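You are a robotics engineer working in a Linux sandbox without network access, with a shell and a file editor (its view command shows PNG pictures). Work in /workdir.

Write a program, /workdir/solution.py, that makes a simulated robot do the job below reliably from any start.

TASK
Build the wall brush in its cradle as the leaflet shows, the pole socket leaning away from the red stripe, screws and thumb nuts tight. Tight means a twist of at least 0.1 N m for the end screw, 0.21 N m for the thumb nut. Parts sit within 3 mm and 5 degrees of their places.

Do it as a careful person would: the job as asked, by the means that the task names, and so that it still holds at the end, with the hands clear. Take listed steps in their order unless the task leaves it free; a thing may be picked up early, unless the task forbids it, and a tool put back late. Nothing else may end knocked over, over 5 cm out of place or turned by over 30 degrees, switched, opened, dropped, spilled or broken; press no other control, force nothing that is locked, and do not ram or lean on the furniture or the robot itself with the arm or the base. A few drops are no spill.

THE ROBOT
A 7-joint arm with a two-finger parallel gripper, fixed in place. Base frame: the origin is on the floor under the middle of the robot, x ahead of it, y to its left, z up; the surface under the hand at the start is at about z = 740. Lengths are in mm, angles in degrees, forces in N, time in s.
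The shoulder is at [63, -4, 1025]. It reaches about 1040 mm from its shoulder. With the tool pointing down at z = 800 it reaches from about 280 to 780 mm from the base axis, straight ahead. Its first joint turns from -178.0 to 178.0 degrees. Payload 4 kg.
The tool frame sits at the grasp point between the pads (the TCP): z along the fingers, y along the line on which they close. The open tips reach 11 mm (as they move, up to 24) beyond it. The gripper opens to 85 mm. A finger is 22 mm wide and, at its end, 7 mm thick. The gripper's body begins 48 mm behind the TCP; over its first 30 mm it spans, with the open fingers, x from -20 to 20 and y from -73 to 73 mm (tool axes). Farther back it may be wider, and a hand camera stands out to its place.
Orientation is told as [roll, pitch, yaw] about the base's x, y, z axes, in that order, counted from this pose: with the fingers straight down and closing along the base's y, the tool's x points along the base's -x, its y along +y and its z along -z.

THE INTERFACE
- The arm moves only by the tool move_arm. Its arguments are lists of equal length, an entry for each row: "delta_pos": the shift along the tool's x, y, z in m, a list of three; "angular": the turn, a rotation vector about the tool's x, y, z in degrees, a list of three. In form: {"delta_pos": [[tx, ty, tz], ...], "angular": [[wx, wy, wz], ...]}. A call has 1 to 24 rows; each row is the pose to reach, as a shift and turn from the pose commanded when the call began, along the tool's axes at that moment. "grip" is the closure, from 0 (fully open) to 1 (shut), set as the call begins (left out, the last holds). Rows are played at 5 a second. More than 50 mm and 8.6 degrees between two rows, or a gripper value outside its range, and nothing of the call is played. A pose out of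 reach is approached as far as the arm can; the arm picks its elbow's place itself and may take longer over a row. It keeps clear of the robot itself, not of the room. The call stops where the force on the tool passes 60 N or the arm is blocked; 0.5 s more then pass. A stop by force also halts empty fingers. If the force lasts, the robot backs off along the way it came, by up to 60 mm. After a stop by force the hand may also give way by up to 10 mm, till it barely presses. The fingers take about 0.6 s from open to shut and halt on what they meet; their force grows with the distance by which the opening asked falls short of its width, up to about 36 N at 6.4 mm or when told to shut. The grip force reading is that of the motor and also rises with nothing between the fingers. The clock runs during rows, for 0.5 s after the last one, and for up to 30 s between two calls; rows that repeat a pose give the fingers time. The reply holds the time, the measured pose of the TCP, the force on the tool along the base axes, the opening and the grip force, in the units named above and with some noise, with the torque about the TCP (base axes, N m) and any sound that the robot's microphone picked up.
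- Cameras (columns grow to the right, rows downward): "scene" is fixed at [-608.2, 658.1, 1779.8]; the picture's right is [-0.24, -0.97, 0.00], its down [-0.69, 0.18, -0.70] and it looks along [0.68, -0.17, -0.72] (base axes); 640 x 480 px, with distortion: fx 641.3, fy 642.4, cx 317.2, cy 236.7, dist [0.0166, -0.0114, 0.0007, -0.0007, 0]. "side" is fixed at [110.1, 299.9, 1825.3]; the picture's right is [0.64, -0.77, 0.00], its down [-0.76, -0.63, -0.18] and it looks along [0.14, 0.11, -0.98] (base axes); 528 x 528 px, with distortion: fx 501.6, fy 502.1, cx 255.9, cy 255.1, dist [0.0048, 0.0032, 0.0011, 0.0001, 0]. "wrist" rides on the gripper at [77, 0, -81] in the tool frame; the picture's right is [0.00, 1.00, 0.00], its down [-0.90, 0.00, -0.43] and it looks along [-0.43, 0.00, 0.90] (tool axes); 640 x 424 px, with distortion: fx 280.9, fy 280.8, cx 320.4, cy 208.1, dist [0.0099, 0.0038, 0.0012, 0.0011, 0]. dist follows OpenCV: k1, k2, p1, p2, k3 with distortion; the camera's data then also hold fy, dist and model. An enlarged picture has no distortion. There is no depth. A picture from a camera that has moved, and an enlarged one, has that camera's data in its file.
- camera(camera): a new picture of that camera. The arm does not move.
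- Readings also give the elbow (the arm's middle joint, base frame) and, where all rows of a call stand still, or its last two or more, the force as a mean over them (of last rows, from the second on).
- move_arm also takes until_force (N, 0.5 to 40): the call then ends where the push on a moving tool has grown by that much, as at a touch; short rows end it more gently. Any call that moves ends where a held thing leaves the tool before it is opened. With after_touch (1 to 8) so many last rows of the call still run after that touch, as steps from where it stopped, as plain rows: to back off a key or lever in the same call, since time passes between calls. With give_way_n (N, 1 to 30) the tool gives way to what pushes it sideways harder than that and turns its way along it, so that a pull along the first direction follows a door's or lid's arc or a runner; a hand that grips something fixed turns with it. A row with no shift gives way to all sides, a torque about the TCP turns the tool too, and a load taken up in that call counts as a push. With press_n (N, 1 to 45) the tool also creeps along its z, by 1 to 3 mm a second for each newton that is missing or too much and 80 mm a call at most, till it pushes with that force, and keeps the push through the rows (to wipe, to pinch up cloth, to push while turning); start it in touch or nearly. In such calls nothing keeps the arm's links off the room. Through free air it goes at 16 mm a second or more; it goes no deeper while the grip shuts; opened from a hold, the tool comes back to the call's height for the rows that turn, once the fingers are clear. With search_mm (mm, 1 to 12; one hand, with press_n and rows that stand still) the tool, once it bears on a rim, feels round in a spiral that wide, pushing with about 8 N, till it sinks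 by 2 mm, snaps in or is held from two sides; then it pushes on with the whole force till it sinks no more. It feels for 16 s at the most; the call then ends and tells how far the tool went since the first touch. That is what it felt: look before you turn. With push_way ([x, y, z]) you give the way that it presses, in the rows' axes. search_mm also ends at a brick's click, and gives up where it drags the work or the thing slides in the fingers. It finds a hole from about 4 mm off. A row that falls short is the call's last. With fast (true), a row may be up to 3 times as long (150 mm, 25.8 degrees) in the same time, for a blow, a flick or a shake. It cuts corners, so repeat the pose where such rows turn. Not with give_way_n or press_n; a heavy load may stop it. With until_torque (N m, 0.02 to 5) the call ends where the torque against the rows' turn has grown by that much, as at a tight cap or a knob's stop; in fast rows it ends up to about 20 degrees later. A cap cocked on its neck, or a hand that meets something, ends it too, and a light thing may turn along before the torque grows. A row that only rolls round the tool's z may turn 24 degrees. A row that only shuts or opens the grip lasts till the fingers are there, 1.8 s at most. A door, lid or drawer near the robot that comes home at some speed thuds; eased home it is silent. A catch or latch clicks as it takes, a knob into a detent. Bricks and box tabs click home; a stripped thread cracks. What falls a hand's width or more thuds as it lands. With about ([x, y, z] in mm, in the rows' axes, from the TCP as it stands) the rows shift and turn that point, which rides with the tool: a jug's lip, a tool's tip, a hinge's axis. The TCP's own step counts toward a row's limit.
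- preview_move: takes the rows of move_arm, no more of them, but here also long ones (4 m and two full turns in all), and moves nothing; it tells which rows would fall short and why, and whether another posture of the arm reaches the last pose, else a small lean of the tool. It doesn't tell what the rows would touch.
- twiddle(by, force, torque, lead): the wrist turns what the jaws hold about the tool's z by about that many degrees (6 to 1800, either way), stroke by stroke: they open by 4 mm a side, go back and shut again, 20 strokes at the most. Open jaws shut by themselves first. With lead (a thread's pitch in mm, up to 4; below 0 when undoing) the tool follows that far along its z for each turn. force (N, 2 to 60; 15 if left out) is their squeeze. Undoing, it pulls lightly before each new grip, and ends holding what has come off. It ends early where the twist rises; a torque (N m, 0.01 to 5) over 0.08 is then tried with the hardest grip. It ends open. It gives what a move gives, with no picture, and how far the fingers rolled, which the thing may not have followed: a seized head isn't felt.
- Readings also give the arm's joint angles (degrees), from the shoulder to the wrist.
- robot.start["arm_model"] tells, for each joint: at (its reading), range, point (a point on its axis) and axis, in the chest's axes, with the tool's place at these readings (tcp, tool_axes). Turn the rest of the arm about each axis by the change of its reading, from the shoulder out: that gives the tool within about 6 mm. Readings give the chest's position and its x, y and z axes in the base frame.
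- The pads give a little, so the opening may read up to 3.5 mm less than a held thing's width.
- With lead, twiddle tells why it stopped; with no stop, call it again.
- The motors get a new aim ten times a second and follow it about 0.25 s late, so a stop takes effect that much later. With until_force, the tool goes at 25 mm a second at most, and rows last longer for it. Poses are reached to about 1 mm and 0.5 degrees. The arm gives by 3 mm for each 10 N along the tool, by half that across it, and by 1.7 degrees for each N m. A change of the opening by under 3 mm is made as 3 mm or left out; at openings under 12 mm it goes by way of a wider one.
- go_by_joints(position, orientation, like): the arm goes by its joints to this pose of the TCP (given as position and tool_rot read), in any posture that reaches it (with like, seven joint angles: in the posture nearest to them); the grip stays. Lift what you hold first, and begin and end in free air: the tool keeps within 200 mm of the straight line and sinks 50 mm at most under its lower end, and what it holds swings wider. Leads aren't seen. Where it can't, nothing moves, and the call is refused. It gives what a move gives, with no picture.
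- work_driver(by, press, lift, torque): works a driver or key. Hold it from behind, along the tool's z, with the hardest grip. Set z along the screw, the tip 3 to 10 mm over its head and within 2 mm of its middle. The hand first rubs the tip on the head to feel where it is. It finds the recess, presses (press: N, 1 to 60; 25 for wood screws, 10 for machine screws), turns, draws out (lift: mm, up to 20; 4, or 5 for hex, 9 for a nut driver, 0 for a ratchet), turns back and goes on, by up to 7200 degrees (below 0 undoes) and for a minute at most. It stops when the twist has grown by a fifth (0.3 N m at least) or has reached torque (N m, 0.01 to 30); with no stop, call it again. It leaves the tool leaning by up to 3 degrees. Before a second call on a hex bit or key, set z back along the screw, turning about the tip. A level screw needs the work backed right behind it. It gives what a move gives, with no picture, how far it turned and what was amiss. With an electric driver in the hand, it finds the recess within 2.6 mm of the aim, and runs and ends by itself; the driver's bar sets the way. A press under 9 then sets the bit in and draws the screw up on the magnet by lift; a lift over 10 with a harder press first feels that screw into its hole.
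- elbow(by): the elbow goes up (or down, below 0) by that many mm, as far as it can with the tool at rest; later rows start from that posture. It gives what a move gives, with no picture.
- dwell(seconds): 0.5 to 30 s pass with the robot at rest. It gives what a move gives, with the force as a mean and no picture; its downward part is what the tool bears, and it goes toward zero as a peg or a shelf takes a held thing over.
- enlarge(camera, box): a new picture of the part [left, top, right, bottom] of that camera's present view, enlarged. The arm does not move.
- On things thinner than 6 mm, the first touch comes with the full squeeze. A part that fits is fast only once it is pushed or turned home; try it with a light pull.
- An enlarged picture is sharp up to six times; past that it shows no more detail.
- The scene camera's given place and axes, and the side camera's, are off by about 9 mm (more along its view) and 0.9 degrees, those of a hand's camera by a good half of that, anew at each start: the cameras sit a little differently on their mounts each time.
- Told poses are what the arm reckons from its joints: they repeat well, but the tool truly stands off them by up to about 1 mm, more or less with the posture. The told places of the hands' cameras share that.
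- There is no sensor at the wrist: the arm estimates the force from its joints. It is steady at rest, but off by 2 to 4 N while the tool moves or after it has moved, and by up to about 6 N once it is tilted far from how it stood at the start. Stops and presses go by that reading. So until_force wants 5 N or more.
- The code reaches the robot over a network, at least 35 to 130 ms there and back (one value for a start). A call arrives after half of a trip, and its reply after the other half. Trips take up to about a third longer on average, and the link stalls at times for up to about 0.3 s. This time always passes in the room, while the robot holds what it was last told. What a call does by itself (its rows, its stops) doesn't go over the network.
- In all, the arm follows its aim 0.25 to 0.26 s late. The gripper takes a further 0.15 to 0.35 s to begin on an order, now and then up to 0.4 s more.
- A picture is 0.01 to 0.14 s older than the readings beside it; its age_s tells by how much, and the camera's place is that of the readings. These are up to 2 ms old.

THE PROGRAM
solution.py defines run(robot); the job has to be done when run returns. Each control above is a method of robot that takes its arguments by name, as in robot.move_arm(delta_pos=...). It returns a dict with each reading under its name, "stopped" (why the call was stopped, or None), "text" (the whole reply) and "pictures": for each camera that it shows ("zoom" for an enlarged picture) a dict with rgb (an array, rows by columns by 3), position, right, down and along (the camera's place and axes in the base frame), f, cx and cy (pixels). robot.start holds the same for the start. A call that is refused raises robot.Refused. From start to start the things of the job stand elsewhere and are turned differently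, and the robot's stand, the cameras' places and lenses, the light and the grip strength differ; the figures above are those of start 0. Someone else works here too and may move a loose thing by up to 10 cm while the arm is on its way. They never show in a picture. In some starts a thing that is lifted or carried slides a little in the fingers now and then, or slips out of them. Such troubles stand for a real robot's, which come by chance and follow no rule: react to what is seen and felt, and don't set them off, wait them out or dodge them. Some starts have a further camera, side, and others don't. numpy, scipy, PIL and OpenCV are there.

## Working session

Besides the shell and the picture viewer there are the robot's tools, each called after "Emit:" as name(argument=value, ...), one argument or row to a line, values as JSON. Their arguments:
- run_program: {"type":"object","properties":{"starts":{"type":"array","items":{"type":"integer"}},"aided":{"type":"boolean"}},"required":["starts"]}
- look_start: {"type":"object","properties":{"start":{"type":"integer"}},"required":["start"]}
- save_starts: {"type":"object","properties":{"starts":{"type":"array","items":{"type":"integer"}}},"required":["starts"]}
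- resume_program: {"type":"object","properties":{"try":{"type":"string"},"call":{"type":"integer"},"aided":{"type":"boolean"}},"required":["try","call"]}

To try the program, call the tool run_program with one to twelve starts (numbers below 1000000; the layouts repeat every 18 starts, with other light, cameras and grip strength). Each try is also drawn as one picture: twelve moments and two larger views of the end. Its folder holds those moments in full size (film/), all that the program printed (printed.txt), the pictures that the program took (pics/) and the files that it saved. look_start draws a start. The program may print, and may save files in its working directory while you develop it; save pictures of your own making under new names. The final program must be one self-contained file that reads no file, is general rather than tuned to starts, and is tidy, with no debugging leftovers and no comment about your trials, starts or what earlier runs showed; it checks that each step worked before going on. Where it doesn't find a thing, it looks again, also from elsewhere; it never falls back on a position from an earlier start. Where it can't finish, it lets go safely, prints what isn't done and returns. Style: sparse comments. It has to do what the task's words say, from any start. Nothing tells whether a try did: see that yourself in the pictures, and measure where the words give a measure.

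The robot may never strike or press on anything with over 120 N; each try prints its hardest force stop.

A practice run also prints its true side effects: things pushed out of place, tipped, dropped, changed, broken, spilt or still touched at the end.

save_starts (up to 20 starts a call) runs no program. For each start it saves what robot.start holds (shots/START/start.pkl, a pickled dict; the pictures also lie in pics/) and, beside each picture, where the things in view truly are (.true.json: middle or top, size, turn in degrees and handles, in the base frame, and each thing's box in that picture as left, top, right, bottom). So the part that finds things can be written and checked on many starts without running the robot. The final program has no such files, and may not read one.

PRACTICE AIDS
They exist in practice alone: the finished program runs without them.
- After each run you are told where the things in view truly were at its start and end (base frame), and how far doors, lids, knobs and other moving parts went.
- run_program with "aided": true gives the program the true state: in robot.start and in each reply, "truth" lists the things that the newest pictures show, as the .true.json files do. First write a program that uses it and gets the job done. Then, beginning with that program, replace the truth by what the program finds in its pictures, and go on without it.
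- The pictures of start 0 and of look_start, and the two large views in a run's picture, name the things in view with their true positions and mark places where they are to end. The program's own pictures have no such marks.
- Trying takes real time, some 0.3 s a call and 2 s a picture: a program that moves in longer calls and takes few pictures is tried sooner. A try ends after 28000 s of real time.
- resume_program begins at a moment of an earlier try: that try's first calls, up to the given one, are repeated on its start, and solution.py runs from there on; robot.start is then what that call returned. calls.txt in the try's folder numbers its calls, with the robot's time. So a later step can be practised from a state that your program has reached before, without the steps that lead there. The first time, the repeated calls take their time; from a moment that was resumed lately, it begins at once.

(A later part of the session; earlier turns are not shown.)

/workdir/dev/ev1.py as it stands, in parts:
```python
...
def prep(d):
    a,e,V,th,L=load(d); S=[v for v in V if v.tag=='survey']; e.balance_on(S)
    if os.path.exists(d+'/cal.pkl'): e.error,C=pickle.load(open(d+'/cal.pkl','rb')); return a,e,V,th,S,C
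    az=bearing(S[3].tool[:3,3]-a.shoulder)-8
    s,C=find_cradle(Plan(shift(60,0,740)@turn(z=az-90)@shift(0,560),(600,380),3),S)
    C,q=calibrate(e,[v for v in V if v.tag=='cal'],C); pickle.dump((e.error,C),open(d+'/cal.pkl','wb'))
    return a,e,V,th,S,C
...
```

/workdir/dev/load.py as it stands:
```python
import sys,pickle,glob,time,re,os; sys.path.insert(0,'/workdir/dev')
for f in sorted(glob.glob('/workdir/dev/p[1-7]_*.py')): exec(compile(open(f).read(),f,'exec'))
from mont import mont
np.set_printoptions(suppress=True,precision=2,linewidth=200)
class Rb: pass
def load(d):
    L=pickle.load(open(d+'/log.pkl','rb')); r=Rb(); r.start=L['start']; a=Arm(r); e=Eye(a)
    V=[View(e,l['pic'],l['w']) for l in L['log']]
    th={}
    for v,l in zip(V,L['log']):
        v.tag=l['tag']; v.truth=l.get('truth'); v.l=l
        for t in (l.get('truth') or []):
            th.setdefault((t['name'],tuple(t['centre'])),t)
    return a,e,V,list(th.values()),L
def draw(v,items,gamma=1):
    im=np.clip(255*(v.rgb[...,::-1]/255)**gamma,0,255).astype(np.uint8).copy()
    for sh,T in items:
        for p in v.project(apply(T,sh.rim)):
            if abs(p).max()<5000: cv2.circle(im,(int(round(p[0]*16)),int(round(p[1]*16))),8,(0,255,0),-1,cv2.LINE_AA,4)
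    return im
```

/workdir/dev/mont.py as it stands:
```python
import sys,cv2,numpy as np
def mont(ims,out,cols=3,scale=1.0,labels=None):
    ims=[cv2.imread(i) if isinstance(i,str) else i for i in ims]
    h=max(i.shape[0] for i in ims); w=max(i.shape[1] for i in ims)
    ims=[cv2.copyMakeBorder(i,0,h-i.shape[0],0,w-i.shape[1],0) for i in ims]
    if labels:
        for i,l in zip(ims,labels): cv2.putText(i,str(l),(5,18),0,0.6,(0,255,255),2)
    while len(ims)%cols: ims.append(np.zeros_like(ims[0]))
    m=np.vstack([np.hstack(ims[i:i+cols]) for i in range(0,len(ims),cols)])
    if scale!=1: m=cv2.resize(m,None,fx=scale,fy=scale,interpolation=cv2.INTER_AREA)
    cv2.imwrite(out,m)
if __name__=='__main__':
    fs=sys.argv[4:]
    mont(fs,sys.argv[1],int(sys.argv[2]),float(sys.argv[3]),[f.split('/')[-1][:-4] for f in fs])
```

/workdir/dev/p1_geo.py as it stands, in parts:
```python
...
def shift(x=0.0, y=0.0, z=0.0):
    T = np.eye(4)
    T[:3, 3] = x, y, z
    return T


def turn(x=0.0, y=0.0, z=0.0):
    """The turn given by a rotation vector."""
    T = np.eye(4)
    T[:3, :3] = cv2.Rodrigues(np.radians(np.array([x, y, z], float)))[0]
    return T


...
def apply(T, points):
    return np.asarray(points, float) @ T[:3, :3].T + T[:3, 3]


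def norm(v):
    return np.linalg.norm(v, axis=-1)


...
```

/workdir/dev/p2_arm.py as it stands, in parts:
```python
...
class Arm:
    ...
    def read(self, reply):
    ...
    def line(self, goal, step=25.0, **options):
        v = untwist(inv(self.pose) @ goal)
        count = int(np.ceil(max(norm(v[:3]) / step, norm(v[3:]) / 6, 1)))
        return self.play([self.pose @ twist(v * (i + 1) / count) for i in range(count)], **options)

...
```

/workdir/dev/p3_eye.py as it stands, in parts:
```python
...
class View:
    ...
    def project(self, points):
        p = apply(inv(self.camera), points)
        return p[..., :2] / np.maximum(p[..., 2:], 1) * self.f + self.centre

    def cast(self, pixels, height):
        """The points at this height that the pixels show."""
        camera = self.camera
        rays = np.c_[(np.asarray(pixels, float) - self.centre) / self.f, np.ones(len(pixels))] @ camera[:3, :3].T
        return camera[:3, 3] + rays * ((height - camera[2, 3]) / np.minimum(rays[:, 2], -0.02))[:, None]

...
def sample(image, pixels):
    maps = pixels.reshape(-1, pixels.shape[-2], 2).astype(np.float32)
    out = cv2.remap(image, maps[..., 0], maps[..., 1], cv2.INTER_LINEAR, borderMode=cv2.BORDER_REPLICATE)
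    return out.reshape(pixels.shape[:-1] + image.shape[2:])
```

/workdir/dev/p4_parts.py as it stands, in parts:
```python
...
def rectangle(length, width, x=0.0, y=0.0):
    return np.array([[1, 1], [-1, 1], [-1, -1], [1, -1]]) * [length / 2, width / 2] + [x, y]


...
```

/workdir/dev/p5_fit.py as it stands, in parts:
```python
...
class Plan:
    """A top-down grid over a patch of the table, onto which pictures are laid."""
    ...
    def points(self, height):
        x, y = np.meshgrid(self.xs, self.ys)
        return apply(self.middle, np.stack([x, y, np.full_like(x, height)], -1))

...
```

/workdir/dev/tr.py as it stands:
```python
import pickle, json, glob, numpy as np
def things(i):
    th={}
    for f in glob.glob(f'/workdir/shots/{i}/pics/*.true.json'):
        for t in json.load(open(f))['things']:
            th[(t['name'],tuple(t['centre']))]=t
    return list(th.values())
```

View /workdir/pics/a.png

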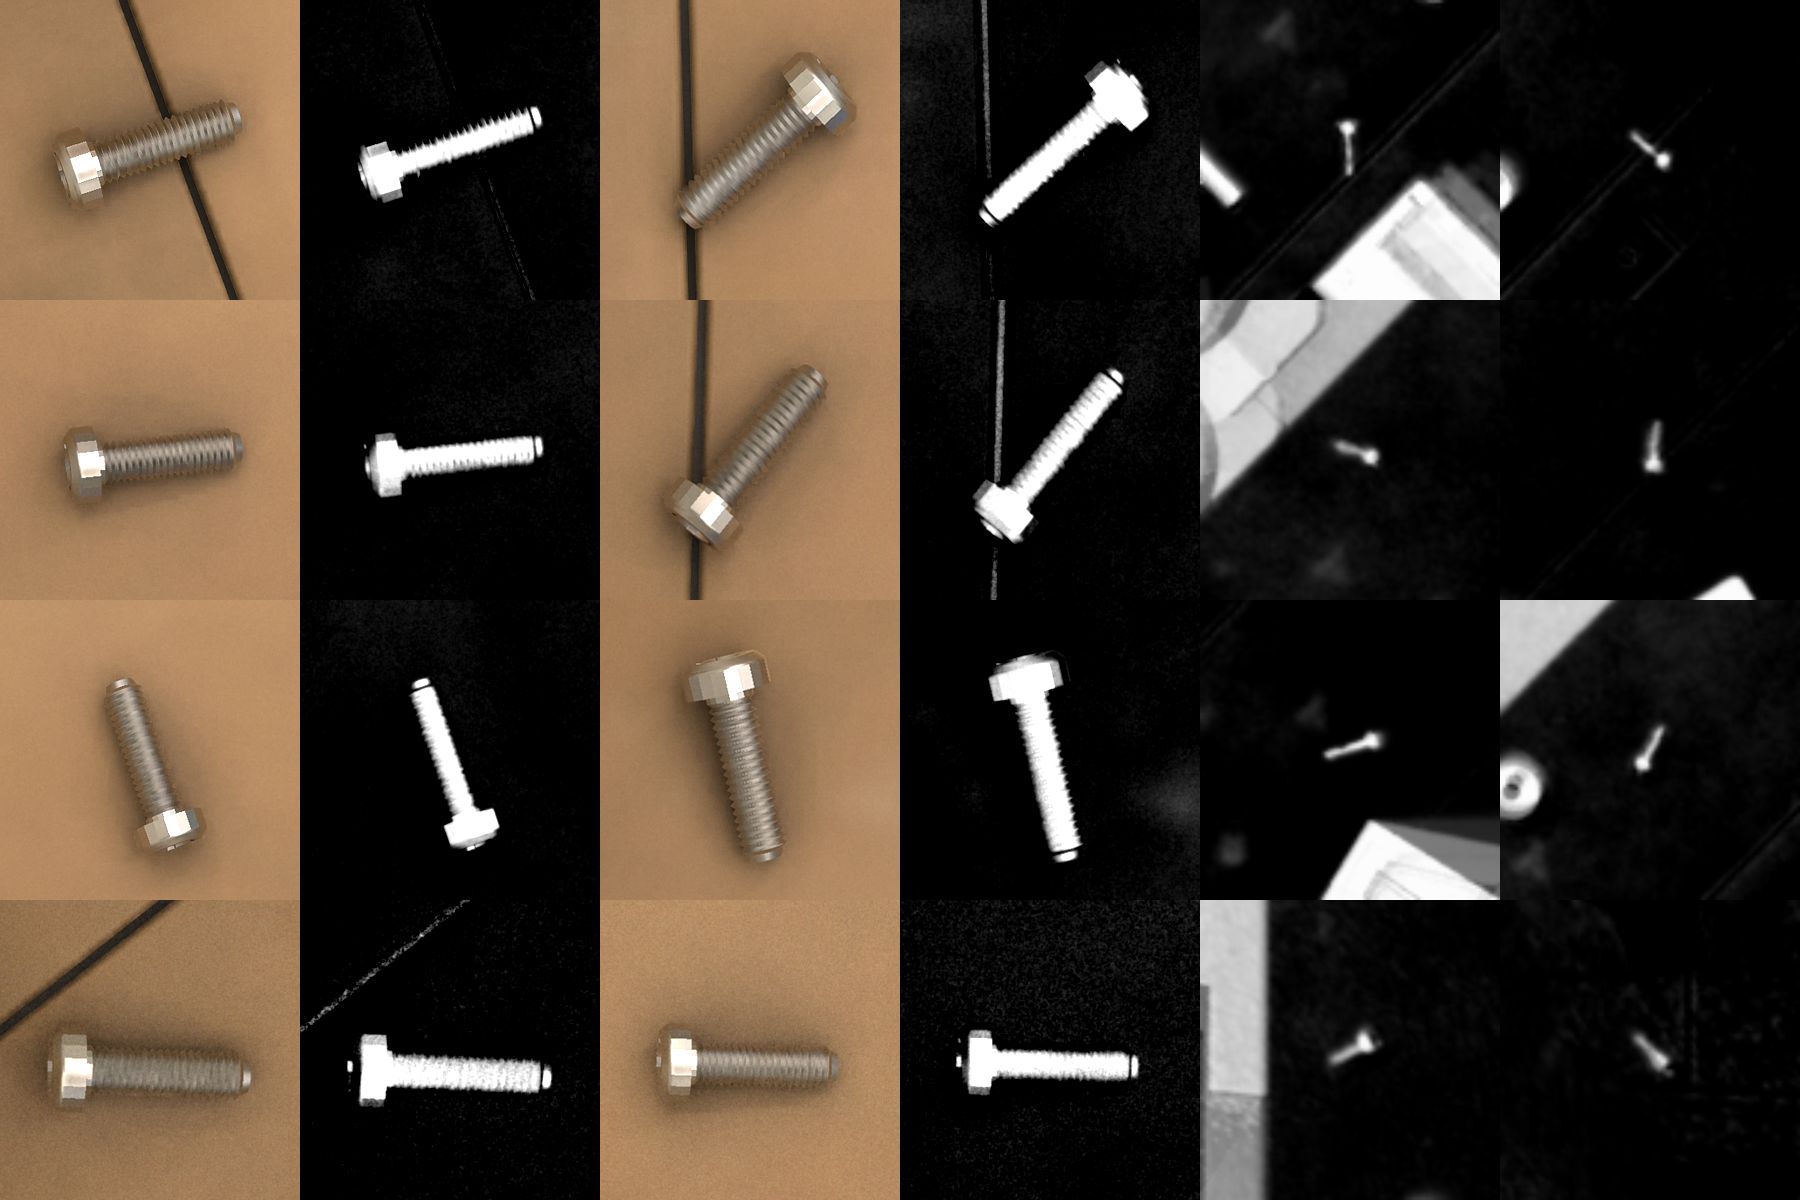

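```bash
cd /workdir; cat > /tmp/a.py <<'E'
exec(open('/workdir/dev/ev1.py').read().split("if __name__")[0])
ims=[];ims2=[]
for d in (36,4,43,53):
    a,e,V,th,S,C=prep(f'/workdir/runs/006_start{d}')
    for v in V:
        if v.tag=='end screw':
            mid=v.cast(np.array([[320,212.]]),744)[0]
            t=min([t for t in th if t['name']=='end screw'],key=lambda t:norm(np.array(t['centre'])-mid))
            p=Plan(shift(*t['centre'][:2],740)@turn(z=t['yaw']),(20,10),0.1)
            im=np.clip(sample(v.colours,v.project(p.points(4.5)))[...,::-1]*1.4,0,255).astype(np.uint8).copy()
            for x in range(0,401,50): cv2.line(im,(x,0),(x,12),(255,255,255),1); cv2.line(im,(0,x),(12,x),(255,255,255),1)
            ims.append(im)
    t=[t for t in th if t['name']=='leaflet'][0]
    L=shift(*t['centre'][:2],740)@turn(z=t['yaw'])
    for v in S[2:4]:
        p=Plan(L@shift(y=-96.5)@turn(x=60),(260,180),1.2); P=apply(p.middle,[0,160,0]); p.middle=p.middle@shift(y=150)
        im=np.clip(sample(v.colours,v.project(p.points(0)))[::-1,:,::-1],0,255).astype(np.uint8).copy()
        cv2.rectangle(im,(int(50/1.2),int(25/1.2)),(int(470/1.2),int(330/1.2)),(0,255,0),1)
        ims2.append(im)
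mont(ims+ims2,'/workdir/pics/a.png',4,1)
E
python3 /tmp/a.py
```

```text
(no output)
```

View /workdir/pics/a.png

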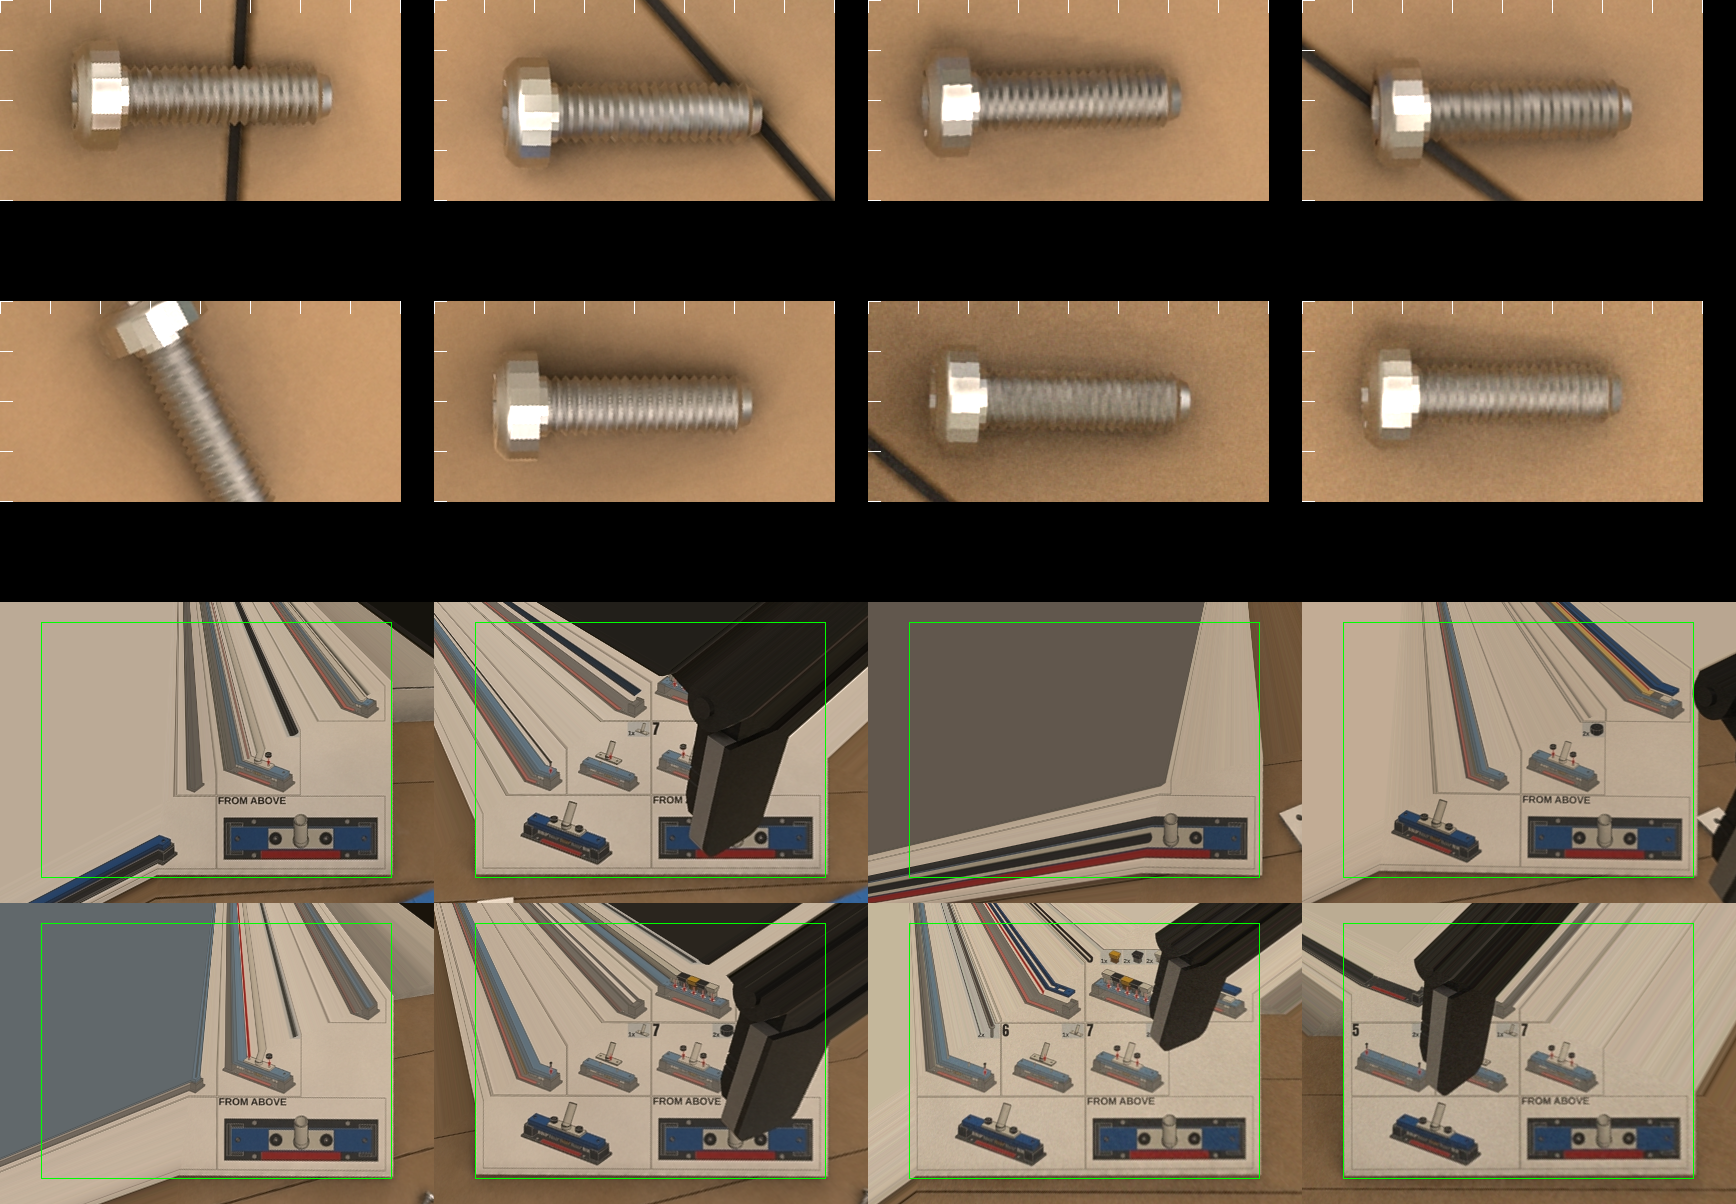

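```bash
cd /workdir
cat > /tmp/b.py <<'E'
import sys; sys.path.insert(0,'/workdir/dev')
from tr import *
for i in range(18):
    th=things(i); g=lambda n:[t for t in th if t['name']==n]
    print(i,[(t['centre'],t['yaw'],t['tilt'],t['foot_top_z']) for t in g('brush frame')],[(t['name'][:8],t['tilt'],t['foot_top_z']) for t in th if t['name'] not in('brush frame','end screw','cross screwdriver') and (t['tilt']>0 or t['foot_top_z'][0]!=740)],[(t['tilt'],t['centre'][2]) for t in g('end screw')],[(t['yaw'],t['tilt']) for t in g('cross screwdriver')+g('tool block')])
E
python3 /tmp/b.py; python3 dev/mont.py pics/a.png 6 0.5 shots/{0,1,2,3,4,5,6,7,8,9,10,11,12,13,14,15,16,17}/pics/000_scene.png
```

```text
0 [([269.0, 416.0, 756.0], -97.0, 7, [746.0, 767.0])] [] [(82, 744.0), (82, 744.0)] [(51.0, 1), (51.0, 0)]
1 [([284.0, 291.0, 758.0], -50.0, 0, [752.0, 764.0])] [] [(82, 744.0), (82, 744.0)] [(26.0, 1), (26.0, 0)]
2 [([375.0, 327.0, 758.0], -46.0, 0, [752.0, 764.0])] [] [(82, 744.0), (82, 744.0)] []
3 [([399.0, 253.0, 758.0], -42.0, 0, [752.0, 764.0])] [] [(82, 744.0), (82, 744.0)] []
4 [([420.0, 307.0, 758.0], -33.0, 12, [740.0, 775.0])] [] [(82, 744.0), (82, 744.0)] [(65.0, 1), (65.0, 0)]
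5 [([325.0, 412.0, 757.0], 122.0, 12, [740.0, 774.0])] [] [(82, 744.0), (82, 744.0)] [(67.0, 1), (67.0, 0)]
6 [([272.0, 343.0, 758.0], -45.0, 0, [752.0, 764.0])] [] [(82, 744.0), (82, 744.0)] []
7 [([327.0, 211.0, 752.0], 134.0, 15, [740.0, 764.0])] [] [(82, 744.0), (82, 744.0)] [(66.0, 1), (66.0, 0)]
8 [([259.0, 294.0, 754.0], -45.0, 19, [740.0, 767.0])] [] [(82, 744.0), (82, 744.0)] [(18.0, 1), (18.0, 0)]
9 [([368.0, 371.0, 756.0], 0.0, 1, [748.0, 765.0])] [] [(82, 744.0), (82, 744.0)] []
10 [([337.0, 385.0, 758.0], -49.0, 0, [752.0, 764.0])] [] [(82, 744.0), (82, 744.0)] [(39.0, 1), (39.0, 0)]
11 [([320.0, 432.0, 757.0], 106.0, 5, [747.0, 766.0])] [] [(82, 744.0), (82, 744.0)] [(24.0, 1), (24.0, 0)]
12 [([361.0, 242.0, 758.0], 122.0, 0, [752.0, 764.0])] [] [(82, 744.0), (82, 744.0)] [(75.0, 1), (75.0, 0)]
13 [([386.0, 250.0, 758.0], -40.0, 0, [752.0, 764.0])] [] [(82, 744.0), (82, 744.0)] []
14 [([344.0, 334.0, 756.0], -21.0, 6, [748.0, 765.0])] [] [(82, 744.0), (82, 744.0)] [(24.0, 1), (24.0, 0)]
15 [([363.0, 334.0, 758.0], -41.0, 0, [752.0, 764.0])] [] [(82, 744.0), (82, 744.0)] [(47.0, 1)]
16 [([250.0, 385.0, 758.0], 125.0, 0, [752.0, 764.0])] [] [(82, 744.0), (82, 744.0)] []
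17 [([319.0, 313.0, 758.0], 83.0, 3, [745.0, 771.0])] [] [(82, 744.0), (82, 744.0)] []
```

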